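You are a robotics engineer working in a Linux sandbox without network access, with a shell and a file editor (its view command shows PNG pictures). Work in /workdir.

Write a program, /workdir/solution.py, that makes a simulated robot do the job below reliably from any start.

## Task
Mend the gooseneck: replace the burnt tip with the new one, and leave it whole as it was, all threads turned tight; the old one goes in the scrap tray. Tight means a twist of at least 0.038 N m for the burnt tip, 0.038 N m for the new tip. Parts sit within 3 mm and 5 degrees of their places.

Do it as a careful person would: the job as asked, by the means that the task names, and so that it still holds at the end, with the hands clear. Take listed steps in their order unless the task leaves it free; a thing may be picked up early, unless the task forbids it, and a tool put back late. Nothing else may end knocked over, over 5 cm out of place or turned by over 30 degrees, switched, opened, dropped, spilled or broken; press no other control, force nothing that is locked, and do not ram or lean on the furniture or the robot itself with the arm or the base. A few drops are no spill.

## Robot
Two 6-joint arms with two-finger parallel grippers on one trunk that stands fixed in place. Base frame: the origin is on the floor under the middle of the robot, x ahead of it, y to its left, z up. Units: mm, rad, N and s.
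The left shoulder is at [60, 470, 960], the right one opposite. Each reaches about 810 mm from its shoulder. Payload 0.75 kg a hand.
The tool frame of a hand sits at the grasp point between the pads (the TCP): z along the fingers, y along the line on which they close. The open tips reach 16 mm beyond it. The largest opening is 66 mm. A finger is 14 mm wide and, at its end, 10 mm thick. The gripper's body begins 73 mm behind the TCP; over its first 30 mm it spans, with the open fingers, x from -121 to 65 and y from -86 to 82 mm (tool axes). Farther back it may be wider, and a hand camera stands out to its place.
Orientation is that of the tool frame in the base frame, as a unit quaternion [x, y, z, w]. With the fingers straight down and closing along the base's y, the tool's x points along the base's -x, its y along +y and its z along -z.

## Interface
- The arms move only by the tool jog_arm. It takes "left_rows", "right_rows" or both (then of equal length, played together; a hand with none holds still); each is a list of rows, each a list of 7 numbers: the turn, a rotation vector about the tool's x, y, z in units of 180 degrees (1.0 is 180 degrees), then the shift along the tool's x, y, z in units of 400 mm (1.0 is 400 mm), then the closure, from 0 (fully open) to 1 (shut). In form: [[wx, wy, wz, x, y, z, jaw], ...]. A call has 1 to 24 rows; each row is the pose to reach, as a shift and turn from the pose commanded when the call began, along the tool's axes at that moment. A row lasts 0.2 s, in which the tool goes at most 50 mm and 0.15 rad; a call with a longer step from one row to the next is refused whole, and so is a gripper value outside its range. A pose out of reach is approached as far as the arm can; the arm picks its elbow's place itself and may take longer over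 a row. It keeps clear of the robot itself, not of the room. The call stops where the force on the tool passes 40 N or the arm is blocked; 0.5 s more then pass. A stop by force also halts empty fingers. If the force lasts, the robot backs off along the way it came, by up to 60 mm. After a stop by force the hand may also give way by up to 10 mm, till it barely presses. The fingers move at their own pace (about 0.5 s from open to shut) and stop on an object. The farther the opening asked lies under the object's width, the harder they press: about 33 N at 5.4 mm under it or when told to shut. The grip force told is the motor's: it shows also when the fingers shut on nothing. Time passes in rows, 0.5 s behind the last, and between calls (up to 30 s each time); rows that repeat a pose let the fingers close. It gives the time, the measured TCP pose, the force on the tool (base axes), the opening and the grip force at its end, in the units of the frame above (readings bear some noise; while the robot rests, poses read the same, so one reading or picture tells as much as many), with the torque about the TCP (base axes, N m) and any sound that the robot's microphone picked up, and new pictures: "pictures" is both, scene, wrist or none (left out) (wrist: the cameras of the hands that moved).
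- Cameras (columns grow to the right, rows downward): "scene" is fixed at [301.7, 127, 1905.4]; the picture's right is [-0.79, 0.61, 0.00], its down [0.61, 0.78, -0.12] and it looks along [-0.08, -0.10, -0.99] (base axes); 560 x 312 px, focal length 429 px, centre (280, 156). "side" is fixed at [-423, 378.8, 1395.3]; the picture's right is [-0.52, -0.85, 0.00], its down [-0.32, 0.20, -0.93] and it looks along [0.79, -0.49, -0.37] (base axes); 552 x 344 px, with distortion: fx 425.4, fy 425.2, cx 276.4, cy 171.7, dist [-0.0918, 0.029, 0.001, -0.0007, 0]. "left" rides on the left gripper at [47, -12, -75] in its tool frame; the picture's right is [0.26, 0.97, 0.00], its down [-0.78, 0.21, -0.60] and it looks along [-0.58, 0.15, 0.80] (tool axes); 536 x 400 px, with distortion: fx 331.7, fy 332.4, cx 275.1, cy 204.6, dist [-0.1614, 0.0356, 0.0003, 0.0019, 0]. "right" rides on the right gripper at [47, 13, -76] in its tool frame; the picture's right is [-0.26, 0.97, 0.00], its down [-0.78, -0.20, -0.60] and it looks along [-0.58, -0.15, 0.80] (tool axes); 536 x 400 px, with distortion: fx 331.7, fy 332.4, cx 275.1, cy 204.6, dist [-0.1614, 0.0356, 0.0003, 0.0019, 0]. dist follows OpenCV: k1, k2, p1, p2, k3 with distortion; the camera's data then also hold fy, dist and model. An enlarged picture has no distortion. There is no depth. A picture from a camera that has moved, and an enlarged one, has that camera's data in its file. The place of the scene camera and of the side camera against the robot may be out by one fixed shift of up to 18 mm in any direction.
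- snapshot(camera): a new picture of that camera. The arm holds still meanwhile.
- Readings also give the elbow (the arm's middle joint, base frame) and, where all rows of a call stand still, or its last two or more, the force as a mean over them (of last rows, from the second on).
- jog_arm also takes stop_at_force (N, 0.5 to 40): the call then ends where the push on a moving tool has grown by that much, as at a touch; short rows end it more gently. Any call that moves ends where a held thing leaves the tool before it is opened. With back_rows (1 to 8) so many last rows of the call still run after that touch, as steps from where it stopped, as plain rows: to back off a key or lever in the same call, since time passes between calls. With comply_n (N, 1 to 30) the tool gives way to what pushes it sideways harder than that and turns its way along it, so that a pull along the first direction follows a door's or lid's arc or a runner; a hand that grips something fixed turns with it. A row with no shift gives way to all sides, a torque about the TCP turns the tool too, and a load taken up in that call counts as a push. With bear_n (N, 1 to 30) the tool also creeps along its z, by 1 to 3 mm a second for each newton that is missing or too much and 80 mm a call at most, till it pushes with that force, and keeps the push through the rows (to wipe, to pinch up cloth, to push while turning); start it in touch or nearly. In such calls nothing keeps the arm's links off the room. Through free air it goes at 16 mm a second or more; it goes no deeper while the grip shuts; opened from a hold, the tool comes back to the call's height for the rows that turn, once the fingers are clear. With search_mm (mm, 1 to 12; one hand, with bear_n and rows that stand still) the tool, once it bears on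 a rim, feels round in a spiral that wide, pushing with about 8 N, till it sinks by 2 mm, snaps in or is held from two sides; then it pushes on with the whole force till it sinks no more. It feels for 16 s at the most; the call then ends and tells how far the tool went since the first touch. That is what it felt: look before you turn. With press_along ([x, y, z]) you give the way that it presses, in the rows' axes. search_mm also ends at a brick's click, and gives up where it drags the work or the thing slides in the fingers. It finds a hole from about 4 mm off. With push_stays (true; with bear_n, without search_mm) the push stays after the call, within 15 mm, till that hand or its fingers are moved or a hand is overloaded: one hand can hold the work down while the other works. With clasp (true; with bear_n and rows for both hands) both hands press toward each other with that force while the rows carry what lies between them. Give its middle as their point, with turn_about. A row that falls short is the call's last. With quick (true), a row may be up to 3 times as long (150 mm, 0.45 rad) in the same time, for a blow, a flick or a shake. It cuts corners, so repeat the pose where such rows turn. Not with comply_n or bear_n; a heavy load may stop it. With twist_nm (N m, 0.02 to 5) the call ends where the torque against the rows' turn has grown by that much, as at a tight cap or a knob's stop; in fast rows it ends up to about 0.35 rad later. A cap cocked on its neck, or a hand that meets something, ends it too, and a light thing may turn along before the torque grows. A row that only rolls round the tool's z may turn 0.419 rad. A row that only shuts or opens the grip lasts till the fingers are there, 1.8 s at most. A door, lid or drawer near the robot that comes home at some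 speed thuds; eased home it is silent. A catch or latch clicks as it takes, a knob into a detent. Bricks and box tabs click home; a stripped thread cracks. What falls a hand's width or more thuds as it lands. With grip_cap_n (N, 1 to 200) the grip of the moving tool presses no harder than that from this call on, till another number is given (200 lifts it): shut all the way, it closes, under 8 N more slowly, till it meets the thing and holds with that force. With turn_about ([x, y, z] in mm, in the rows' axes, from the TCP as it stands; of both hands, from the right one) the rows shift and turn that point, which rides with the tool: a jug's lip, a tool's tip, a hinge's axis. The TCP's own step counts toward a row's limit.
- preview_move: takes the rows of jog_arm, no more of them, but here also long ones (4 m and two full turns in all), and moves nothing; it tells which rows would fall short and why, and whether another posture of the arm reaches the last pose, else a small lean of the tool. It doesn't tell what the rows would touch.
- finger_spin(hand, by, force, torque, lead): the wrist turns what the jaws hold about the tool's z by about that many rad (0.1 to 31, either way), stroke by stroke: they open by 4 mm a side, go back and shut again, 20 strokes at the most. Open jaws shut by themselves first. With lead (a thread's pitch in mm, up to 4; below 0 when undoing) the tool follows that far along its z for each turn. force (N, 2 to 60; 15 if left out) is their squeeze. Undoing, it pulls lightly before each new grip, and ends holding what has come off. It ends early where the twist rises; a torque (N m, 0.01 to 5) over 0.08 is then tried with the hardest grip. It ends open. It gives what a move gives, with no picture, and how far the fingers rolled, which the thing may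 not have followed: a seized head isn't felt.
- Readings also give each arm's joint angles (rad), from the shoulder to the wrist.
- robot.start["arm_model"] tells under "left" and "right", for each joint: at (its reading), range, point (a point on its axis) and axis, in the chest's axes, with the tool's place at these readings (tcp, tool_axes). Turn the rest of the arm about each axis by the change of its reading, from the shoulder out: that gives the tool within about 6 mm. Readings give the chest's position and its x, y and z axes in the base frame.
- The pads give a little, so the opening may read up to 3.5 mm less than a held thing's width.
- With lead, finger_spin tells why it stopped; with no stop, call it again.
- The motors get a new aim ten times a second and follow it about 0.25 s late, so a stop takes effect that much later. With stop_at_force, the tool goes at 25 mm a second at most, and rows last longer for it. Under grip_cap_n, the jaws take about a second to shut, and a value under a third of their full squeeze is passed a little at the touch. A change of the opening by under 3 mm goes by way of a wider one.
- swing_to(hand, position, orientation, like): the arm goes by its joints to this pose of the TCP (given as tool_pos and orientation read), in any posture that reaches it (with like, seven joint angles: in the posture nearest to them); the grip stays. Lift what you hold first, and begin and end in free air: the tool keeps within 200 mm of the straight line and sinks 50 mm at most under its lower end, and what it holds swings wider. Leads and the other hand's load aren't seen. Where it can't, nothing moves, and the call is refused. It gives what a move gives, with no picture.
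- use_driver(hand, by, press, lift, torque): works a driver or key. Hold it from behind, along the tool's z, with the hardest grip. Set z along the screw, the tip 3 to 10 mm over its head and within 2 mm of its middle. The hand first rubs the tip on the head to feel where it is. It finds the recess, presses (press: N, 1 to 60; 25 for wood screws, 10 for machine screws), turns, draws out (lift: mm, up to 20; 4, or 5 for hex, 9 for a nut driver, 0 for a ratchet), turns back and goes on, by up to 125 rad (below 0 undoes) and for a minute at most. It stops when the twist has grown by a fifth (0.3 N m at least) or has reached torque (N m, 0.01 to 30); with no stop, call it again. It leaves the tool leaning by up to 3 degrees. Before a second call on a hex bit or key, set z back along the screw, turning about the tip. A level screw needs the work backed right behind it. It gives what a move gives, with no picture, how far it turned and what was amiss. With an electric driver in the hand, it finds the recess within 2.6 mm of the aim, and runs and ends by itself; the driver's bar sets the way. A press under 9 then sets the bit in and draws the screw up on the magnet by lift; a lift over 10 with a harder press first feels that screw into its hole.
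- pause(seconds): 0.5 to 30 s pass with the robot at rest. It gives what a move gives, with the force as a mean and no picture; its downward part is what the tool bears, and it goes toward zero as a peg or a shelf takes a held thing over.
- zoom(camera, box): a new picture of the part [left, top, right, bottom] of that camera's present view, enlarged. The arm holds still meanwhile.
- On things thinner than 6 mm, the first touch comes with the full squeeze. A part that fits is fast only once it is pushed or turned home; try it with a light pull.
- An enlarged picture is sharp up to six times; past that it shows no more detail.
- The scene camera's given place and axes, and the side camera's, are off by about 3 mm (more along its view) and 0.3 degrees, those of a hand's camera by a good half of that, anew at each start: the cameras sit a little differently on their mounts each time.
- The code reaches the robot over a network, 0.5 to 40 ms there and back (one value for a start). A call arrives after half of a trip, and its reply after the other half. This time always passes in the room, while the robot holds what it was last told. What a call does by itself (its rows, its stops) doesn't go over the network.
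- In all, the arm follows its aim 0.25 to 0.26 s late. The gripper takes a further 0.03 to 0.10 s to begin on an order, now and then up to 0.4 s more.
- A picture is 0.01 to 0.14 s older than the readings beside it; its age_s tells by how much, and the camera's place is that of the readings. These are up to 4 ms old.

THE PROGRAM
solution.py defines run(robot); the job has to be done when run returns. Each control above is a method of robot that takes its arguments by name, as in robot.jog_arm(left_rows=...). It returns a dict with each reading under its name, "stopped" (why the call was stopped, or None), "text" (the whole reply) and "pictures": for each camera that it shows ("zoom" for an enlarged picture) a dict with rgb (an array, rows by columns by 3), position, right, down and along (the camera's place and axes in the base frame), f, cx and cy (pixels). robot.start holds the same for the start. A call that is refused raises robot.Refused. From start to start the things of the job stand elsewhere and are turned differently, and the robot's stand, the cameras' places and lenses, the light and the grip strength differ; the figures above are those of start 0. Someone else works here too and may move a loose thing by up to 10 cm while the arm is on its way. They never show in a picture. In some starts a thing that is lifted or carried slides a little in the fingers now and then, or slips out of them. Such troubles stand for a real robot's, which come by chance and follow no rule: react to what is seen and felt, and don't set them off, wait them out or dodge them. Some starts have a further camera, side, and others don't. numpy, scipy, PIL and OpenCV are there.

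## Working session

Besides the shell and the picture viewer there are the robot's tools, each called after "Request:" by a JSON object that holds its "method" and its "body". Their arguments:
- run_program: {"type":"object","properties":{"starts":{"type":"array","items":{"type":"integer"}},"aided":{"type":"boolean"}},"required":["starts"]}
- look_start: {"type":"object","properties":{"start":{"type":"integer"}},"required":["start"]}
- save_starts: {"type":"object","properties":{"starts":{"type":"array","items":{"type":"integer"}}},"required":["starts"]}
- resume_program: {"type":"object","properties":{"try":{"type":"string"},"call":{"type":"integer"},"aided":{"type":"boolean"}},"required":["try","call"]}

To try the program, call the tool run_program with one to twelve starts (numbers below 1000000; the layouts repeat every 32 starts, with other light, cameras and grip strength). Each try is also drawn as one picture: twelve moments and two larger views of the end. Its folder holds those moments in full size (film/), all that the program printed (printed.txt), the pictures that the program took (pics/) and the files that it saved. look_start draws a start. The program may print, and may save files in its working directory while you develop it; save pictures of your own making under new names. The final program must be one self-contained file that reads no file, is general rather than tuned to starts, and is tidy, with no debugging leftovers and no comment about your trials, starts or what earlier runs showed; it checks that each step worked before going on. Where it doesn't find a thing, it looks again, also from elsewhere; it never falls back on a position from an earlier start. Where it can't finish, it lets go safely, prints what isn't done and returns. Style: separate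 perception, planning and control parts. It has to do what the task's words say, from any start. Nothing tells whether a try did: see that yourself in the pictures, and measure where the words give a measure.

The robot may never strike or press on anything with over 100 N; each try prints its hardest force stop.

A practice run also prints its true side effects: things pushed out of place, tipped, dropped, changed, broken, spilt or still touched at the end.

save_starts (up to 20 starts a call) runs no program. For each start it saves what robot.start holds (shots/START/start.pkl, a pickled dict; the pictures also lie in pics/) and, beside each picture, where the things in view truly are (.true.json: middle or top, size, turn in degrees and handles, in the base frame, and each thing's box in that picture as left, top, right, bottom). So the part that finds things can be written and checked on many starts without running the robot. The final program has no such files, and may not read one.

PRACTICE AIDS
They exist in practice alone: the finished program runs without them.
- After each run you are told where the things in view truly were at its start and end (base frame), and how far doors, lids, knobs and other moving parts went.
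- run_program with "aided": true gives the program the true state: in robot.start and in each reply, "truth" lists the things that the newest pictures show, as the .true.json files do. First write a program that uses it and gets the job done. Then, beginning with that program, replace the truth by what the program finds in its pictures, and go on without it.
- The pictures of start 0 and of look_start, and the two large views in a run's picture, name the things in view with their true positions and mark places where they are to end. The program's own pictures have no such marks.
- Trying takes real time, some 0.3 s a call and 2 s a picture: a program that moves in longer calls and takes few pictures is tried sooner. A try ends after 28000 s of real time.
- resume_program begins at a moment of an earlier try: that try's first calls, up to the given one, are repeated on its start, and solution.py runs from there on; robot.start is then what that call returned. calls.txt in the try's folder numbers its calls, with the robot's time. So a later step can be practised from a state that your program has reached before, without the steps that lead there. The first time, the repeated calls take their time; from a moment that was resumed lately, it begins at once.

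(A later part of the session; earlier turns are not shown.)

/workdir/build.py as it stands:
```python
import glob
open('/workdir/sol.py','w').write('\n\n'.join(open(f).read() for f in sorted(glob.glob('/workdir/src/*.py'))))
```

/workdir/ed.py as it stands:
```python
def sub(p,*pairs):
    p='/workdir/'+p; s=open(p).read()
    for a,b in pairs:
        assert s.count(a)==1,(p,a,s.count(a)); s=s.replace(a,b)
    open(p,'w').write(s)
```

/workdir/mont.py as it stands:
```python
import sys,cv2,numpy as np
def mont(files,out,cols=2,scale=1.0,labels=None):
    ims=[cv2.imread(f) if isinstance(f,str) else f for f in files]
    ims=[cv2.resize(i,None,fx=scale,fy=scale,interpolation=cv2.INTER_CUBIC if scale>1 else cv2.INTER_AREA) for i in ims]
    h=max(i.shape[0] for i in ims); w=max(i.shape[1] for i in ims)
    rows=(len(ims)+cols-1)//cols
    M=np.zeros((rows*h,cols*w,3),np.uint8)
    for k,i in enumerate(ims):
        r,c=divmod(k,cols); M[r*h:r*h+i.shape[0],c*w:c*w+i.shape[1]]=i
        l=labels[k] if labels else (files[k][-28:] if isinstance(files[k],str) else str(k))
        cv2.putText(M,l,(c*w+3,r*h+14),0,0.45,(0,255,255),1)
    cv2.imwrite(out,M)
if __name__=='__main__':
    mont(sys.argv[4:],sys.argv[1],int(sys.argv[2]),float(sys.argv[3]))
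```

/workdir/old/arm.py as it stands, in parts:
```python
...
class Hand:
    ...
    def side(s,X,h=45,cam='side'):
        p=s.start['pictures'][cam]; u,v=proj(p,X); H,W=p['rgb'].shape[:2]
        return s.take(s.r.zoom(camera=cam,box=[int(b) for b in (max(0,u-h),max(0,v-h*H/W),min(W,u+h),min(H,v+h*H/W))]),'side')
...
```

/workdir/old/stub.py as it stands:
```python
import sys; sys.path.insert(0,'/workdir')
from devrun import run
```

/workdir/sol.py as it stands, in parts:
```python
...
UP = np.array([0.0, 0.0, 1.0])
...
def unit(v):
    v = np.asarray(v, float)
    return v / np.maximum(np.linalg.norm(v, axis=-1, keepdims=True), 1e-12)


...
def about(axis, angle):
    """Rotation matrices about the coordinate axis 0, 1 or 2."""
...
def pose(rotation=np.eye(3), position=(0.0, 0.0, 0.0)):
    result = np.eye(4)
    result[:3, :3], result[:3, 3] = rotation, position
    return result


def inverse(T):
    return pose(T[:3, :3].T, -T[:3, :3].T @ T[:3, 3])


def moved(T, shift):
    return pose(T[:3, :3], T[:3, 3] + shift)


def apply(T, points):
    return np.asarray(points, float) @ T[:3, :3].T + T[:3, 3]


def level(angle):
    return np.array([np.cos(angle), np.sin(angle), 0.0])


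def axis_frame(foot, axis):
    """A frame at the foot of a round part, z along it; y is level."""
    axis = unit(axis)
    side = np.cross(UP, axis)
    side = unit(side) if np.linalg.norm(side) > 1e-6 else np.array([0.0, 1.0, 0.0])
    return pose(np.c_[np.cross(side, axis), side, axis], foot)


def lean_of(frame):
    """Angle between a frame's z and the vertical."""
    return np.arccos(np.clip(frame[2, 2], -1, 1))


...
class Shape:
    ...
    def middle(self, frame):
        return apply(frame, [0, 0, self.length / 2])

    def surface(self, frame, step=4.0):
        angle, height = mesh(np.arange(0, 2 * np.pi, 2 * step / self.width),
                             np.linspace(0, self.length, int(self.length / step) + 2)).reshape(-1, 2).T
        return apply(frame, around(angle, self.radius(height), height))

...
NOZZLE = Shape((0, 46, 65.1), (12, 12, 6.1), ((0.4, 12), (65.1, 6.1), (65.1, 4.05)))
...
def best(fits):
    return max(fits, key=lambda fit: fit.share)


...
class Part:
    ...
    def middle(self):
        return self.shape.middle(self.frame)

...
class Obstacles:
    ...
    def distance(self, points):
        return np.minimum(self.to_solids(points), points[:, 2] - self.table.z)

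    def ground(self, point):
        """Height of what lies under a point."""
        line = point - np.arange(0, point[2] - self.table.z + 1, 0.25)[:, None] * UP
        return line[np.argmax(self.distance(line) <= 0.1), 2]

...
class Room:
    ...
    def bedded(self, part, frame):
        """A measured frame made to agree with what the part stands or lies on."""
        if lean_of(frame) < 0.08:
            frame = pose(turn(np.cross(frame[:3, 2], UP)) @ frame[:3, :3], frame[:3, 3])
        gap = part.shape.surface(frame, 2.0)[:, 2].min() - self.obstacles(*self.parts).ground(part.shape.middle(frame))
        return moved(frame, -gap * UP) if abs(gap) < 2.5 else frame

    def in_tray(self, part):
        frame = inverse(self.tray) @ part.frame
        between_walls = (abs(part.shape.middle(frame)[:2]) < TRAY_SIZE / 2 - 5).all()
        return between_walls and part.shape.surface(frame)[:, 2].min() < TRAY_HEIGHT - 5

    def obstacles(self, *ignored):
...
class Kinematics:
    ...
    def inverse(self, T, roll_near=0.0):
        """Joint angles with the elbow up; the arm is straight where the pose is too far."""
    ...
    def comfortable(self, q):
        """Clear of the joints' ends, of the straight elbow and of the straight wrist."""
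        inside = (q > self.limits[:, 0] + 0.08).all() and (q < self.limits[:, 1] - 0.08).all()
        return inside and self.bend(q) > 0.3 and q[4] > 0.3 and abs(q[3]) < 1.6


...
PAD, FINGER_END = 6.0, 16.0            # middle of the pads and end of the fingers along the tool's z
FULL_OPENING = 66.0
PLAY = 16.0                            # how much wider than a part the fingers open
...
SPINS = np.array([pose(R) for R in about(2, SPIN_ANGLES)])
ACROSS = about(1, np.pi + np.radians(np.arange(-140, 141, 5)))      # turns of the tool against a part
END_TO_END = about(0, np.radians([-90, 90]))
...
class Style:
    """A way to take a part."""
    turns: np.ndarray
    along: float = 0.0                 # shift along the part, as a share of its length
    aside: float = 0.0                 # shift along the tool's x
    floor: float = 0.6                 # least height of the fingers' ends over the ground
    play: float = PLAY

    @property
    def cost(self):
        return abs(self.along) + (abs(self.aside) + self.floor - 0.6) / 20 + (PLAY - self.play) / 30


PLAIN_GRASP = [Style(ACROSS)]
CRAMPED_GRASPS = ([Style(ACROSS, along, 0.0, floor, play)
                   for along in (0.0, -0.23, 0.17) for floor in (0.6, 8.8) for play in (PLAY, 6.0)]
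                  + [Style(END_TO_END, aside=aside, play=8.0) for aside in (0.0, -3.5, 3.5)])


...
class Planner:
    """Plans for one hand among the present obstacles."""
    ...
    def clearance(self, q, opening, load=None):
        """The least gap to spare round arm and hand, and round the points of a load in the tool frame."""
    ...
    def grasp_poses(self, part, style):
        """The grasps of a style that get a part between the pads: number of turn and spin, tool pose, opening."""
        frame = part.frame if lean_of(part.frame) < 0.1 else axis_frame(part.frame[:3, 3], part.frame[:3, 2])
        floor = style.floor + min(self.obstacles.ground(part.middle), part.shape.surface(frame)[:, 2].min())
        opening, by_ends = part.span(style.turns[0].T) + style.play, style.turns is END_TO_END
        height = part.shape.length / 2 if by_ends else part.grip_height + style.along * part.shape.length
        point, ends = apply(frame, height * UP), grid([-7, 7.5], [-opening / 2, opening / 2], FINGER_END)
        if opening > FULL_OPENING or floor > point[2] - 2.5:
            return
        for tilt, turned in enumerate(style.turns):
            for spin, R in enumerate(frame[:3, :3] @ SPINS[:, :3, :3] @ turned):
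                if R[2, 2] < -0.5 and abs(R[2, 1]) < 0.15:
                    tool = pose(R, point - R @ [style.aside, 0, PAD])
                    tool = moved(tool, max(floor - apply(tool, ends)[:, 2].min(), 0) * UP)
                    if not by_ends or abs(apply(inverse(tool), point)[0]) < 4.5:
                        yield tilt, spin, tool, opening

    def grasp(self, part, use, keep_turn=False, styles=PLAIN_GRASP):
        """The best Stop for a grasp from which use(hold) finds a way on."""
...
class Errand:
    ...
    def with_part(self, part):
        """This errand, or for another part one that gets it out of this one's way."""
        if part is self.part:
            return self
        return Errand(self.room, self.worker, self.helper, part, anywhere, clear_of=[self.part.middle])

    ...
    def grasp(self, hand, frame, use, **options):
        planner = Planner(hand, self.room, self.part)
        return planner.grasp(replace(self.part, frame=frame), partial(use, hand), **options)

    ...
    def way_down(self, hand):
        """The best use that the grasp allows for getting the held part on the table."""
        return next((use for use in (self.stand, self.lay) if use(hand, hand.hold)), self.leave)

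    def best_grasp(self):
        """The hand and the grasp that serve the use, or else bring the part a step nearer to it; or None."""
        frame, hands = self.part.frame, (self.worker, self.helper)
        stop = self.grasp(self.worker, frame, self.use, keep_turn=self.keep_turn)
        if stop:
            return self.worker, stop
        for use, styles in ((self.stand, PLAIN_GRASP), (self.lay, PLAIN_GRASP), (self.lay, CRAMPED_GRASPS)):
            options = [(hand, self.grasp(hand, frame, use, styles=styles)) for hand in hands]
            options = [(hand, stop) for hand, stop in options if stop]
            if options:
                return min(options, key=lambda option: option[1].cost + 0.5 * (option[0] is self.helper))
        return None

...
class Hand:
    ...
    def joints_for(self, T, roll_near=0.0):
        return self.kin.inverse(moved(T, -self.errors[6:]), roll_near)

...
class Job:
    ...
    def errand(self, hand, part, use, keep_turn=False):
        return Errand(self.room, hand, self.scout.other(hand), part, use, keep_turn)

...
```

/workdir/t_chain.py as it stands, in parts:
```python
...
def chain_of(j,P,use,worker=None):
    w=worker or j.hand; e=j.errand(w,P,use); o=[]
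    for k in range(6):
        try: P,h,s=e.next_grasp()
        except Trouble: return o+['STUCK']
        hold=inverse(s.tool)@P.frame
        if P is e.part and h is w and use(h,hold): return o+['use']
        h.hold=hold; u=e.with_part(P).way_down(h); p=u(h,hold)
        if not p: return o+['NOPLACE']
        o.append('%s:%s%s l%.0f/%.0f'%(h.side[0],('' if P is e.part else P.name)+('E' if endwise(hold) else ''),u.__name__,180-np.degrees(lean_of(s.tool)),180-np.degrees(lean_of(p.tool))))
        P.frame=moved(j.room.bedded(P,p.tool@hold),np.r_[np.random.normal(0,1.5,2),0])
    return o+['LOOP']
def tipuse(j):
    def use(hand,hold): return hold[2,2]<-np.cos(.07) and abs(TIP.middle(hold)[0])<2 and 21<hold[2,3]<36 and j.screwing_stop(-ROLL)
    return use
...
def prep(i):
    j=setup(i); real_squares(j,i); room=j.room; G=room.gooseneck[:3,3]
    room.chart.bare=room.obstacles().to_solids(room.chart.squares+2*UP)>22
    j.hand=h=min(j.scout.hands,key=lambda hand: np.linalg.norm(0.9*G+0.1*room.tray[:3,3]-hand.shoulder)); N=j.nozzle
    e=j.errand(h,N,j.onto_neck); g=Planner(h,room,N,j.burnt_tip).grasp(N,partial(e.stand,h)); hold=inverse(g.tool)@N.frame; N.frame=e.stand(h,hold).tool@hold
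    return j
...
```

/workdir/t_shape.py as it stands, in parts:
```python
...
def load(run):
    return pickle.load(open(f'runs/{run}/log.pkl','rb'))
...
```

View /workdir/v/m.png

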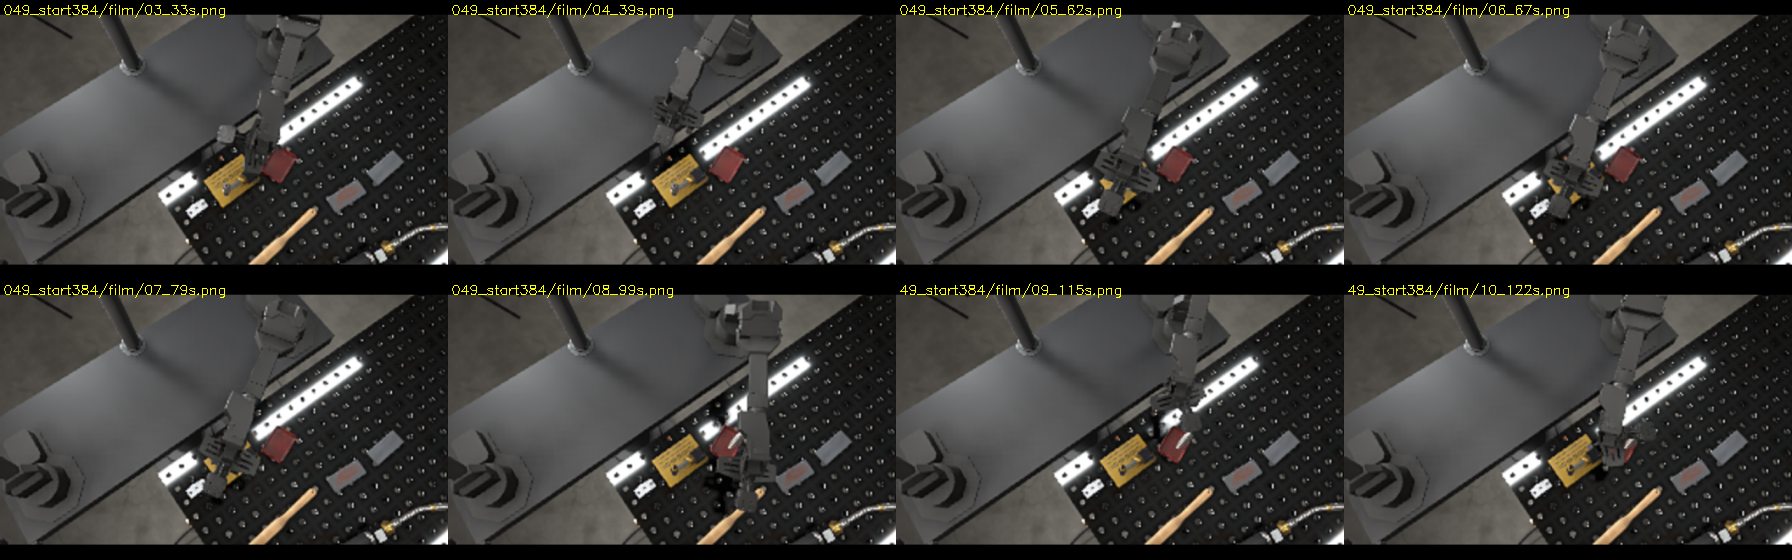

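```bash
cd /workdir && cat > t_rest.py <<'E'
"random rest poses (also propped) of a dropped part; follows the chain of grasps"
from t_chain import *
def sdf(ob,pts): return ob.distance(pts)
def lowered(ob,P,xy,a,slope):
    ax=np.cos(slope)*level(a)+np.sin(slope)*UP; com=P.shape.length*(0.44 if P.shape is NOZZLE else .52)
    F=axis_frame(np.r_[xy,850+75]-com*ax,ax); S=P.shape.surface(F,3.0 if P.shape is NOZZLE else 2.0); z=0
    for k in range(60):
        d=ob.distance(S-z*UP).min()
        if d<0.15: break
        z+=d-0.1
    return 75-z,moved(F,-z*UP)
def rest(ob,P,xy,a):
    return min((lowered(ob,P,xy,a,s) for s in np.radians(np.arange(-48,49,3))),key=lambda o:o[0])
def scene(rng,which,mode,cache={}):
    i=int(rng.integers(32))
    if i not in cache: cache[i]=pickle.dumps(prep(i))
    j=pickle.loads(cache[i]); room=j.room; h=j.hand; G=room.gooseneck[:3,3]
    P=j.nozzle if which=='n' else j.new_tip
    if which=='n' and rng.random()<.5: j.new_tip.resting=False
    ob=room.obstacles(P); r=P.shape.width/2
    while True:
        xy=apply(room.tray,[rng.uniform(-55,55),rng.uniform(-42,42),0])[:2] if mode=='tray' else G[:2]+rng.normal(0,60,2)+[40,0]
        a=rng.uniform(0,6.28)
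        if xy[0]<235 or ob.distance(np.r_[xy,850+75][None])[0]<35 and ob.distance(np.r_[xy,850+60][None])[0]<0: continue
        z,F=rest(ob,P,xy,a)
        if z>42 or ob.distance(P.shape.surface(F)).min()<=0: continue
        break
    for k in range(int(rng.uniform(0,150))):   # rolls sideways while it can, and falls into hollows
        z2,F2=lowered(ob,P,xy+level(a+1.57)[:2],a,np.arcsin(F[2,2]))
        if z2>z+.05 or xy[0]<235 or abs(F[2,2])>.1: break
        xy=xy+level(a+1.57)[:2]; z,F=z2,F2
    z,F=rest(ob,P,xy,a); P.frame=F
    return i,j,P,'%d %s %s a%.0f s%.0f %s'%(i,h.side[0],(P.middle-G).round(),np.degrees(a),np.degrees(np.arcsin(F[2,2])),'tray' if room.in_tray(P) else '')
def use_of(j,P): return j.onto_neck if P is j.nozzle else tipuse(j)
if __name__=='__main__':
    if sys.argv[1]=='make':
        rng=np.random.default_rng(5); D={}
        for which,mode in (('n','tray'),('n','table'),('t','tray'),('t','table')):
            D[which,mode]=[pickle.dumps(scene(rng,which,mode)) for k in range(40)]; print(which,mode,flush=True)
        pickle.dump(D,open('rest.pkl','wb'))
    else:
        D=pickle.load(open('rest.pkl','rb')); key=tuple(sys.argv[1:3]); res=[]
        for n in (map(int,sys.argv[3:]) if sys.argv[3:] else range(40)):
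            i,j,P,txt=pickle.loads(D[key][n]); t0=time.time(); np.random.seed(0)
            o=chain_of(j,P,use_of(j,P)); res.append(o[-1])
            if o[-1]!='use' or sys.argv[3:]: print(n,txt,o,'%.0fs'%(time.time()-t0),flush=True)
        print(key,{k:res.count(k) for k in set(res)})
E
export OMP_NUM_THREADS=1 OPENBLAS_NUM_THREADS=1; time python3 -u t_rest.py make
```

```text
n tray
n table
t tray
t table
real	7m15.740s
user	6m55.080s
sys	0m17.192s
```

```bash
cd /workdir && export OMP_NUM_THREADS=1 OPENBLAS_NUM_THREADS=1; (python3 -u t_rest.py n tray > /tmp/a1.txt 2>&1; python3 -u t_rest.py t tray > /tmp/a3.txt 2>&1) & (python3 -u t_rest.py n table > /tmp/a2.txt 2>&1;python3 -u t_rest.py t table > /tmp/a4.txt 2>&1); wait; cat /tmp/a[1-4].txt
```

```text
Still running in the background as job /tmp/bash_jobs.1000/1325c497c941 (pid 7197).
```

```bash
cat /tmp/a[1-4].txt
```

```text
5 27 r [-13. 171.  16.] a73 s0 tray ['STUCK'] 2s
11 23 r [-19. 221.  24.] a135 s-27 tray ['STUCK'] 1s
18 18 r [-30. 262.  25.] a199 s-27 tray ['STUCK'] 6s
38 31 r [-44. 190.  28.] a225 s21 tray ['STUCK'] 3s
('n', 'tray') {'STUCK': 4, 'use': 36}
10 29 l [ 31. -17.  33.] a170 s-21  ['STUCK'] 2s
26 14 r [57. 54. 27.] a198 s-45  ['STUCK'] 21s
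30 9 l [83. 56. 30.] a300 s27 tray ['STUCK'] 1s
32 29 l [ 16. -23.  20.] a4 s0  ['STUCK'] 5s
('n', 'table') {'STUCK': 4, 'use': 36}
0 19 r [110. 108.  19.] a42 s45 tray ['STUCK'] 1s
1 7 r [67. 84. 25.] a287 s48 tray ['STUCK'] 41s
2 24 r [ 70. 216.  24.] a27 s48 tray ['STUCK'] 4s
3 30 r [ 84. 132.  22.] a146 s48 tray ['STUCK'] 5s
5 13 r [81. 65.  9.] a165 s0 tray ['STUCK'] 3s
7 26 r [ 76. 162.   9.] a186 s0 tray ['STUCK'] 2s
8 23 r [-71. 213.  29.] a333 s30  ['STUCK'] 88s
9 12 l [67. 50.  9.] a99 s0 tray ['STUCK'] 2s
15 15 r [105. 197.  23.] a275 s-48 tray ['STUCK'] 1s
17 10 r [ 40. 213.   9.] a93 s0 tray ['STUCK'] 2s
18 24 r [ 33. 235.   9.] a23 s0 tray ['STUCK'] 2s
19 31 r [-16. 224.   9.] a299 s0 tray ['STUCK'] 1s
21 29 l [-37. 249.  29.] a331 s6  ['STUCK'] 25s
24 1 r [-39. 247.   9.] a74 s0 tray ['STUCK'] 2s
25 15 r [ 49. 229.   9.] a45 s0 tray ['STUCK'] 2s
26 7 r [77. 89.  9.] a202 s0 tray ['STUCK'] 1s
27 14 r [-17. 207.  29.] a202 s-27  ['STUCK'] 53s
29 1 r [-49. 251.  24.] a181 s48 tray ['STUCK'] 3s
30 3 r [  4. 169.  28.] a301 s-30  ['STUCK'] 27s
31 6 r [ 98. -80.  28.] a303 s39 tray ['STUCK'] 3s
33 28 r [ 91. 211.  25.] a113 s48 tray ['STUCK'] 2s
35 6 r [110. -85.  27.] a120 s48  ['STUCK'] 4s
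37 7 r [ 31. 161.  28.] a130 s39 tray ['STUCK'] 45s
39 15 r [ 87. 223.   9.] a271 s0 tray ['STUCK'] 1s
('t', 'tray') {'STUCK': 24, 'use': 16}
0 3 r [43.  4.  8.] a15 s-15  ['STUCK'] 1s
1 14 r [-16.   9.  13.] a264 s0  ['STUCK'] 2s
3 25 r [33. -7. 12.] a52 s-30  ['STUCK'] 1s
14 23 r [185.  16.   5.] a259 s0  ['STUCK'] 1s
19 9 l [90. 19.  5.] a299 s0  ['STUCK'] 2s
23 9 l [59. 20.  5.] a47 s0  ['STUCK'] 2s
28 7 r [ 41. -12.   8.] a232 s15  ['STUCK'] 1s
32 29 l [61.  6.  5.] a191 s0  ['STUCK'] 2s
38 5 r [  59. -107.    5.] a174 s0  ['NOPLACE'] 16s
('t', 'table') {'STUCK': 8, 'NOPLACE': 1, 'use': 31}
```

```bash
cd /workdir && cat > t_why.py <<'E'
from t_rest import *
import sol
D=pickle.load(open('rest.pkl','rb'))
def case384():
    j=prep(0); P=j.nozzle; j.room.tray=pose(about(2,np.radians(-67)),[374,190,850])
    ob=j.room.obstacles(P); z,P.frame=rest(ob,P,np.array([385,219.]),np.radians(-108)); return 0,j,P,'384 %s %s'%(P.middle,P.frame[:3,2])
CASES=[('n','tray',n) for n in (5,11,18,38)]+[('n','table',n) for n in (10,26,30,32)]+[('t','table',n) for n in (0,1,3,14,19,23,28,32)]+[('t','tray',n) for n in (5,7,8,9,17,18,19,21,24,27)]
def cases():
    yield case384()
    for w,m,n in CASES:
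        i,j,P,txt=pickle.loads(D[w,m][n]); yield i,j,P,'%s%s%d '%(w,m,n)+txt
def scan(j,P,tilt=0.6):
    "best clearance of any grasp"
    out=[]
    for h in j.scout.hands:
        pl=Planner(h,j.room,P); F=axis_frame(P.frame[:3,3],P.frame[:3,2]); best=(-99,)
        for along in np.array([-.35,-.23,-.1,0,.17,.3]):
          for depth in (10,6,3):
            pt=apply(F,(P.grip_height+along*P.shape.length)*UP)
            for R in (F[:3,:3]@SPINS[:,None,:3,:3]@ACROSS[None,::2]).reshape(-1,3,3):
                if R[2,2]>-.5 or abs(R[2,1])>tilt: continue
                T=pose(R,pt-R@[0,0,16-depth]); q=h.joints_for(T)
                if not h.kin.comfortable(q): continue
                c=pl.clearance(q,P.shape.width+6)
                if c>best[0]: best=(round(c,1),along,depth,int(180-np.degrees(lean_of(T))),round(R[2,1],2))
        out.append((h.side[0],*map(float,best)))
    return out
if __name__=='__main__':
  for i,j,P,txt in cases():
    e=j.errand(j.hand,P,use_of(j,P))
    print(txt,[bool(e.grasp(h,P.frame,anywhere,styles=CRAMPED_GRASPS)) for h in j.scout.hands],scan(j,P),flush=True)
E
export OMP_NUM_THREADS=1 OPENBLAS_NUM_THREADS=1; time python3 -u t_why.py
```

```text
384 [383.99 215.88 877.09] [-0.26 -0.8  -0.54] [True, False] [('l', 12.4, -0.35, 3.0, 20.0, 0.22), ('r', -5.0, -0.1, 3.0, 54.0, -0.22)]
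ntray5 27 r [-13. 171.  16.] a73 s0 tray [False, False] [('l', 0.5, 0.3, 3.0, 19.0, -0.0), ('r', 1.0, 0.3, 3.0, 17.0, -0.26)]
ntray11 23 r [-19. 221.  24.] a135 s-27 tray [False, False] [('l', 5.7, -0.35, 3.0, 17.0, 0.0), ('r', 7.6, -0.35, 3.0, 2.0, -0.0)]
ntray18 18 r [-30. 262.  25.] a199 s-27 tray [False, False] [('l', 8.0, -0.35, 3.0, 2.0, -0.0), ('r', 5.6, 0.0, 3.0, 32.0, 0.45)]
ntray38 31 r [-44. 190.  28.] a225 s21 tray [False, False] [('l', 5.6, 0.3, 3.0, 0.0, -0.0), ('r', 4.4, 0.3, 3.0, 19.0, -0.0)]
ntable10 29 l [ 31. -17.  33.] a170 s-21  [False, False] [('l', 14.8, -0.35, 3.0, 28.0, 0.47), ('r', 22.6, -0.23, 3.0, 31.0, -0.47)]
ntable26 14 r [57. 54. 27.] a198 s-45  [False, True] [('l', 5.1, -0.1, 3.0, 38.0, -0.5), ('r', 15.0, 0.0, 3.0, 11.0, -0.18)]
ntable30 9 l [83. 56. 30.] a300 s27 tray [False, False] [('l', 10.4, 0.0, 3.0, 26.0, -0.45), ('r', -99.0)]
ntable32 29 l [ 16. -23.  20.] a4 s0  [False, False] [('l', 3.4, -0.35, 3.0, 33.0, -0.26), ('r', 5.8, 0.3, 3.0, 24.0, -0.26)]
ttable0 3 r [43.  4.  8.] a15 s-15  [False, False] [('l', -14.3, 0.0, 3.0, 29.0, -0.48), ('r', -0.9, -0.23, 3.0, 29.0, -0.25)]
ttable1 14 r [-16.   9.  13.] a264 s0  [False, False] [('l', -7.4, 0.3, 10.0, 41.0, 0.5), ('r', -0.6, 0.3, 3.0, 40.0, 0.0)]
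ttable3 25 r [33. -7. 12.] a52 s-30  [False, False] [('l', -1.5, 0.3, 3.0, 29.0, 0.0), ('r', 0.0, -0.23, 6.0, 24.0, 0.22)]
ttable14 23 r [185.  16.   5.] a259 s0  [False, False] [('l', -99.0), ('r', -5.3, 0.3, 3.0, 24.0, 0.26)]
ttable19 9 l [90. 19.  5.] a299 s0  [False, False] [('l', 0.8, 0.3, 3.0, 10.0, 0.0), ('r', -8.5, 0.17, 3.0, 35.0, 0.5)]
ttable23 9 l [59. 20.  5.] a47 s0  [False, False] [('l', -0.9, -0.35, 3.0, 19.0, 0.0), ('r', -9.5, 0.17, 3.0, 41.0, 0.5)]
ttable28 7 r [ 41. -12.   8.] a232 s15  [False, False] [('l', -99.0), ('r', -0.1, 0.17, 3.0, 29.0, 0.25)]
ttable32 29 l [61.  6.  5.] a191 s0  [False, False] [('l', -3.7, 0.0, 3.0, 17.0, -0.26), ('r', -3.7, 0.0, 3.0, 17.0, 0.26)]
ttray5 13 r [81. 65.  9.] a165 s0 tray [False, False] [('l', -2.3, -0.1, 3.0, 17.0, 0.26), ('r', -2.0, 0.17, 3.0, 10.0, 0.0)]
ttray7 26 r [ 76. 162.   9.] a186 s0 tray [False, False] [('l', -0.3, -0.23, 3.0, 15.0, -0.26), ('r', -2.7, -0.1, 3.0, 30.0, 0.0)]
ttray8 23 r [-71. 213.  29.] a333 s30  [True, True] [('l', 6.8, 0.3, 3.0, 10.0, -0.0), ('r', 8.0, 0.3, 3.0, 36.0, 0.43)]
ttray9 12 l [67. 50.  9.] a99 s0 tray [False, False] [('l', -0.3, 0.3, 3.0, 14.0, -0.26), ('r', -3.5, -0.35, 3.0, 50.0, 0.0)]
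ttray17 10 r [ 40. 213.   9.] a93 s0 tray [False, False] [('l', -1.9, -0.35, 3.0, 33.0, 0.26), ('r', -1.4, -0.35, 3.0, 20.0, 0.0)]
ttray18 24 r [ 33. 235.   9.] a23 s0 tray [False, False] [('l', -1.3, -0.23, 6.0, 19.0, -0.0), ('r', -2.7, 0.17, 3.0, 33.0, 0.26)]
ttray19 31 r [-16. 224.   9.] a299 s0 tray [False, False] [('l', -2.7, -0.35, 3.0, 29.0, -0.5), ('r', -3.7, 0.3, 3.0, 31.0, -0.5)]
ttray21 29 l [-37. 249.  29.] a331 s6  [True, False] [('l', 7.2, -0.35, 3.0, 39.0, -0.5), ('r', -99.0)]
ttray24 1 r [-39. 247.   9.] a74 s0 tray [False, False] [('l', 1.1, 0.3, 3.0, 0.0, -0.0), ('r', -0.3, 0.17, 3.0, 17.0, -0.26)]
ttray27 14 r [-17. 207.  29.] a202 s-27  [True, True] [('l', 4.6, -0.35, 3.0, 2.0, 0.0), ('r', 5.1, -0.35, 3.0, 17.0, 0.23)]
real	1m28.332s
user	1m26.733s
sys	0m1.446s
```

```bash
cd /workdir && python3 - <<'E'
from ed import sub
sub('src/l_plan.py',
('''    floor: float = 0.6                 # least height of the fingers' ends over the ground
    play: float = PLAY

    @property
    def cost(self):
        return abs(self.along) + (abs(self.aside) + self.floor - 0.6) / 20 + (PLAY - self.play) / 30
''','''    back: float = 0.0                  # how far the tool stays back along its z
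    play: float = PLAY
    slant: float = 0.15                # most slope of the line on which the fingers close

    @property
    def cost(self):
        return abs(self.along) + (abs(self.aside) + self.back) / 20 + (PLAY - self.play) / 30
'''),
('''CRAMPED_GRASPS = ([Style(ACROSS, along, 0.0, floor, play)
                   for along in (0.0, -0.23, 0.17) for floor in (0.6, 8.8) for play in (PLAY, 6.0)]
                  + [Style(END_TO_END, aside=aside, play=8.0) for aside in (0.0, -3.5, 3.5)])
''','''CRAMPED_GRASPS = ([Style(ACROSS, along, back=back, play=play)
                   for along in (0.0, -0.23, 0.17) for back in (0.0, 6.5) for play in (PLAY, 6.0)]
                  + [Style(END_TO_END, aside=aside, play=8.0) for aside in (0.0, -3.5, 3.5)])
AWKWARD_GRASPS = [Style(ACROSS[::2], along, back=6.5, play=6.0, slant=0.55) for along in (0.0, -0.2, -0.35, 0.15, 0.25)]
'''),
('''        floor = style.floor + min(self.obstacles.ground(part.middle), part.shape.surface(frame)[:, 2].min())
''','''        floor = 0.6 + min(self.obstacles.ground(part.middle), part.shape.surface(frame)[:, 2].min())
'''),
('''        if opening > FULL_OPENING or floor > point[2] - 2.5:
            return
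''','''        if opening > FULL_OPENING:
            return
'''),
('''                if R[2, 2] < -0.5 and abs(R[2, 1]) < 0.15:
                    tool = pose(R, point - R @ [style.aside, 0, PAD])
                    tool = moved(tool, max(floor - apply(tool, ends)[:, 2].min(), 0) * UP)
                    if not by_ends or abs(apply(inverse(tool), point)[0]) < 4.5:
                        yield tilt, spin, tool, opening
''','''                if R[2, 2] < -0.5 and abs(R[2, 1]) < style.slant:
                    tool = pose(R, point - R @ [style.aside, 0, PAD + style.back])
                    tool = moved(tool, max(floor - apply(tool, ends)[:, 2].min(), 0) * UP)
                    x, y, _ = apply(inverse(tool), point)
                    if abs(y) < 1 and (abs(x) < 4.5 or not by_ends):
                        yield tilt, spin, tool, opening
'''))
sub('src/l_z_errand.py',
('''        for use, styles in ((self.stand, PLAIN_GRASP), (self.lay, PLAIN_GRASP), (self.lay, CRAMPED_GRASPS)):
''','''        for use, styles in ((self.stand, PLAIN_GRASP), (self.lay, PLAIN_GRASP), (self.lay, CRAMPED_GRASPS),
                            (anywhere, CRAMPED_GRASPS + AWKWARD_GRASPS)):
'''))
sub('t_chain.py',
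('''        h.hold=hold; u=e.with_part(P).way_down(h); p=u(h,hold)
''','''        h.hold=hold; h.reading=s.joints; u=e.with_part(P).way_down(h); p=u(h,hold)
'''),
('''        P.frame=moved(j.room.bedded(P,p.tool@hold),np.r_[np.random.normal(0,1.5,2),0])
''','''        F=p.tool@hold
        if lean_of(F)>.2 and u.__name__=='leave':
            ax=unit(F[:3,2]*[1,1,0]); F=axis_frame(np.r_[P.shape.middle(F)[:2],850+P.shape.width/2]-ax*P.shape.length/2,ax)
        P.frame=moved(j.room.bedded(P,F),np.r_[np.random.normal(0,1.5,2),0])
'''))
E
python3 build.py; awk 'length>120' sol.py; cat > t_why2.py <<'E'
from t_why import *
k=int(sys.argv[1])
for n,(i,j,P,txt) in enumerate(cases()):
    if n%2==k:
        t0=time.time(); print(txt,chain_of(j,P,use_of(j,P)),'%.0fs'%(time.time()-t0),flush=True)
E
export OMP_NUM_THREADS=1 OPENBLAS_NUM_THREADS=1; python3 -u t_why2.py 0 > /tmp/a1.txt 2>&1 & python3 -u t_why2.py 1 > /tmp/a2.txt 2>&1; wait; cat /tmp/a[12].txt | sort
```

```text
384 [383.99 215.88 877.09] [-0.26 -0.8  -0.54] ['l:lay l13/20', 'l:stand l35/55', 'use'] 42s
ntable10 29 l [ 31. -17.  33.] a170 s-21  ['r:lay l32/40', 'l:stand l30/60', 'use'] 54s
ntable26 14 r [57. 54. 27.] a198 s-45  ['r:leave l5/5', 'r:lay l0/0', 'r:stand l30/60', 'use'] 42s
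ntable30 9 l [83. 56. 30.] a300 s27 tray ['l:lay l2/25', 'l:stand l30/60', 'use'] 32s
ntable32 29 l [ 16. -23.  20.] a4 s0  ['r:lay l36/20', 'l:stand l30/60', 'use'] 48s
ntray11 23 r [-19. 221.  24.] a135 s-27 tray ['r:lay l2/25', 'r:stand l30/60', 'use'] 26s
ntray18 18 r [-30. 262.  25.] a199 s-27 tray ['l:lay l2/25', 'r:stand l35/55', 'use'] 33s
ntray38 31 r [-44. 190.  28.] a225 s21 tray ['l:lay l26/16', 'r:stand l35/55', 'use'] 39s
ntray5 27 r [-13. 171.  16.] a73 s0 tray ['STUCK'] 3s
ttable0 3 r [43.  4.  8.] a15 s-15  ['STUCK'] 7s
ttable1 14 r [-16.   9.  13.] a264 s0  ['STUCK'] 6s
ttable14 23 r [185.  16.   5.] a259 s0  ['STUCK'] 5s
ttable19 9 l [90. 19.  5.] a299 s0  ['STUCK'] 6s
ttable23 9 l [59. 20.  5.] a47 s0  ['STUCK'] 9s
ttable28 7 r [ 41. -12.   8.] a232 s15  ['r:lay l35/20', 'r:stand l35/55', 'use'] 20s
ttable3 25 r [33. -7. 12.] a52 s-30  ['r:nozzlestand l0/0', 'r:lay l34/10', 'r:stand l35/55', 'use'] 33s
ttable32 29 l [61.  6.  5.] a191 s0  ['STUCK'] 9s
ttray17 10 r [ 40. 213.   9.] a93 s0 tray ['STUCK'] 9s
ttray18 24 r [ 33. 235.   9.] a23 s0 tray ['STUCK'] 11s
ttray19 31 r [-16. 224.   9.] a299 s0 tray ['STUCK'] 8s
ttray21 29 l [-37. 249.  29.] a331 s6  ['l:lay l1/5', 'l:stand l35/55', 'use'] 28s
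ttray24 1 r [-39. 247.   9.] a74 s0 tray ['l:lay l0/0', 'r:stand l35/55', 'use'] 40s
ttray27 14 r [-17. 207.  29.] a202 s-27  ['r:lay l12/15', 'r:stand l35/55', 'use'] 45s
ttray5 13 r [81. 65.  9.] a165 s0 tray ['STUCK'] 5s
ttray7 26 r [ 76. 162.   9.] a186 s0 tray ['STUCK'] 10s
ttray8 23 r [-71. 213.  29.] a333 s30  ['r:lay l15/15', 'r:stand l35/55', 'use'] 56s
ttray9 12 l [67. 50.  9.] a99 s0 tray ['STUCK'] 8s
```

```bash
cd /workdir && for s in 386 393 394; do ls runs/049_start$s/pics | grep zoom.png | tr '\n' ' '; echo; done; grep -n "swing\|zoom" runs/049_start386/calls.txt | cut -d: -f2 | awk '{printf "%s:%s ",$1,substr($4,1,2)}'
```

```text
004_zoom.png 005_zoom.png 006_zoom.png 007_zoom.png 016_zoom.png 022_zoom.png 029_zoom.png 033_zoom.png 039_zoom.png 044_zoom.png 049_zoom.png 056_zoom.png 066_zoom.png 073_zoom.png 077_zoom.png 155_zoom.png 161_zoom.png 170_zoom.png 174_zoom.png 179_zoom.png 183_zoom.png 184_zoom.png 185_zoom.png 186_zoom.png 192_zoom.png 197_zoom.png 203_zoom.png 215_zoom.png 221_zoom.png 288_zoom.png 292_zoom.png 297_zoom.png 304_zoom.png 315_zoom.png 321_zoom.png 330_zoom.png 345_zoom.png 350_zoom.png 
004_zoom.png 005_zoom.png 006_zoom.png 007_zoom.png 016_zoom.png 021_zoom.png 026_zoom.png 033_zoom.png 040_zoom.png 053_zoom.png 059_zoom.png 064_zoom.png 137_zoom.png 143_zoom.png 152_zoom.png 156_zoom.png 163_zoom.png 179_zoom.png 184_zoom.png 259_zoom.png 264_zoom.png 270_zoom.png 285_zoom.png 286_zoom.png 287_zoom.png 288_zoom.png 293_zoom.png 297_zoom.png 303_zoom.png 320_zoom.png 321_zoom.png 322_zoom.png 323_zoom.png 328_zoom.png 332_zoom.png 338_zoom.png 353_zoom.png 357_zoom.png 366_zoom.png 380_zoom.png 384_zoom.png 396_zoom.png 411_zoom.png 415_zoom.png 421_zoom.png 433_zoom.png 437_zoom.png 
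003_zoom.png 004_zoom.png 005_zoom.png 006_zoom.png 015_zoom.png 020_zoom.png 025_zoom.png 030_zoom.png 036_zoom.png 049_zoom.png 055_zoom.png 063_zoom.png 064_zoom.png 065_zoom.png 066_zoom.png 072_zoom.png 077_zoom.png 139_zoom.png 146_zoom.png 155_zoom.png 159_zoom.png 165_zoom.png 179_zoom.png 186_zoom.png 196_zoom.png 208_zoom.png 212_zoom.png 281_zoom.png 285_zoom.png 292_zoom.png 303_zoom.png 307_zoom.png 311_zoom.png 316_zoom.png 321_zoom.png 336_zoom.png 340_zoom.png 
1:sw 2:sw 3:zo 4:zo 5:zo 6:zo 13:zo 18:zo 23:zo 27:zo 31:zo 35:zo 39:zo 44:zo 53:zo 58:zo 62:zo 130:zo 135:zo 143:zo 147:zo 151:zo 155:zo 156:zo 157:zo 158:zo 163:zo 168:zo 173:zo 184:zo 190:zo 253:zo 257:zo 262:zo 269:zo 279:zo 285:zo 293:zo 308:zo 312:zo 
```

```bash
cd /workdir && A=runs/049_start386/pics; B=runs/049_start393/pics; C=runs/049_start394/pics; python3 mont.py v/m.png 5 0.6 $A/{161,170,174,179,197}_zoom.png $B/{270,297,303,332,338}_zoom.png $C/{036,049,055,072,077}_zoom.png
```

```text
(no output)
```

View /workdir/v/m.png

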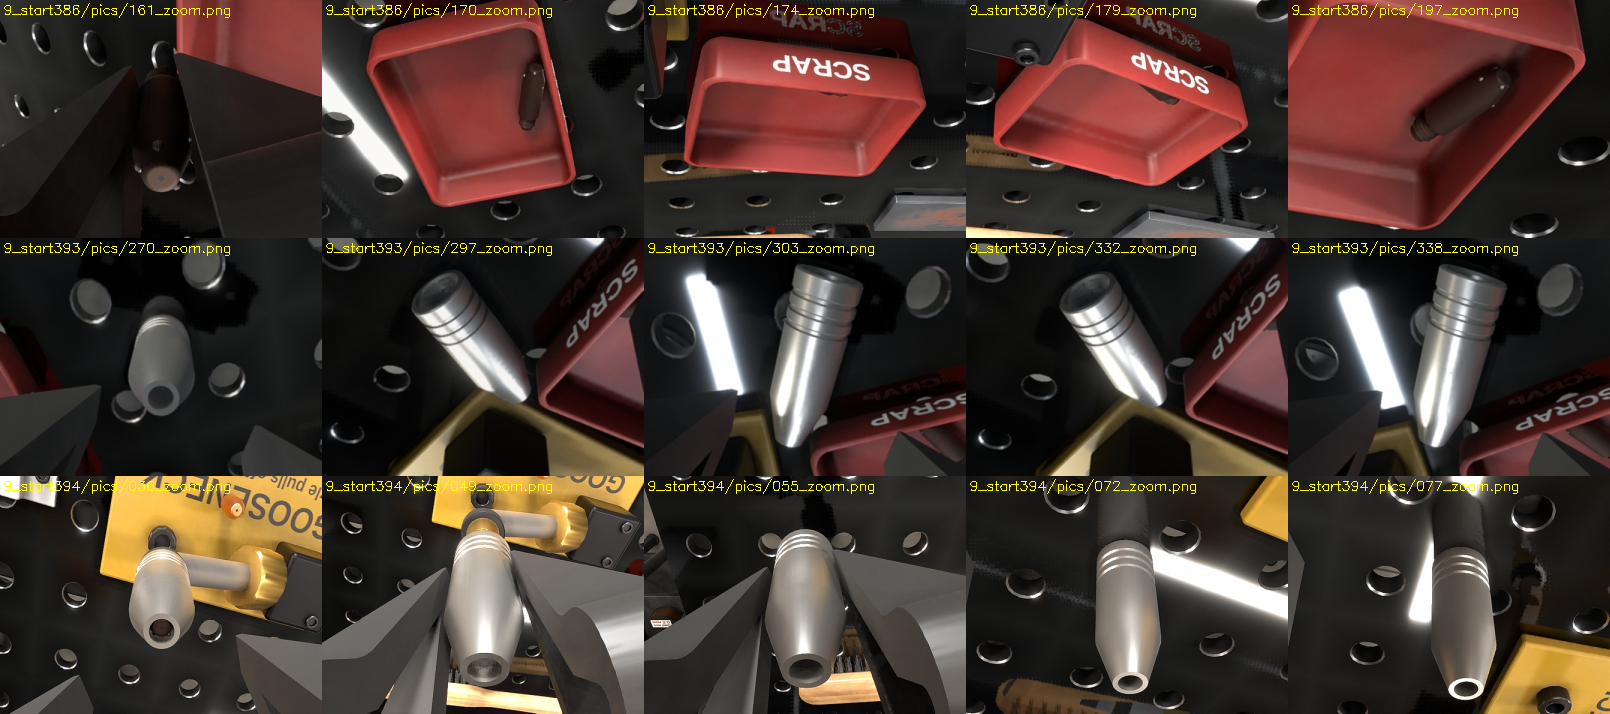

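```bash
cd /workdir && B=runs/049_start393; ls $B/pics | grep png | awk -F_ '$1>=293 && $1<=358' | tr '\n' ' '; awk '$1>=232 && $1<=320 {printf "%s:%s:%s ",$1,$2,substr($4,1,2)}' $B/calls.txt
```

```text
293_zoom.png 296_left.png 297_zoom.png 302_left.png 303_zoom.png 307_left.png 320_zoom.png 321_zoom.png 322_zoom.png 323_zoom.png 327_left.png 328_zoom.png 331_left.png 332_zoom.png 337_left.png 338_zoom.png 342_left.png 352_left.png 353_zoom.png 356_left.png 357_zoom.png 232:354.2:sn 233:354.4:zo 234:356.0:jo 235:358.3:jo 236:359.3:pa 237:359.4:sn 238:360.8:jo 239:362.1:jo 240:363.0:jo 241:366.4:jo 242:368.5:pa 243:369.4:jo 244:370.7:jo 245:371.5:sw 246:374.4:jo 247:374.4:zo 248:374.4:zo 249:374.5:zo 250:374.5:zo 251:377.9:jo 252:381.0:jo 253:382.1:pa 254:382.1:sn 255:383.0:zo 256:387.6:jo 257:388.6:pa 258:388.6:sn 259:389.8:zo 260:409.0:jo 261:411.9:jo 262:412.9:pa 263:413.0:sn 264:413.1:zo 265:415.7:jo 266:416.7:pa 267:417.8:pa 268:417.8:sn 269:419.6:jo 270:420.9:jo 271:422.2:jo 272:423.2:jo 273:426.3:jo 274:428.3:pa 275:429.2:jo 276:430.6:jo 277:431.3:sw 278:434.6:jo 279:437.8:jo 280:437.8:zo 281:437.8:zo 282:437.8:zo 283:437.9:zo 284:440.2:jo 285:443.4:jo 286:444.4:pa 287:444.4:sn 288:445.4:zo 289:450.1:jo 290:451.1:pa 291:451.1:sn 292:452.2:zo 293:472.6:jo 294:475.3:jo 295:476.3:pa 296:476.4:sn 297:476.4:zo 298:479.1:jo 299:480.1:pa 300:481.2:pa 301:481.2:sn 302:482.9:jo 303:484.2:jo 304:485.6:jo 305:486.5:jo 306:489.6:jo 307:503.8:jo 308:508.0:jo 309:509.0:pa 310:509.0:sn 311:509.1:zo 312:512.9:jo 313:513.9:pa 314:513.9:sn 315:514.0:zo 316:516.2:jo 317:517.7:jo 318:518.6:jo 319:521.4:jo 320:524.7:jo 
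```

```bash
cd /workdir && touch tray.flag && cp old/stub.py solution.py && cat cap.txt
```

```text
620
```

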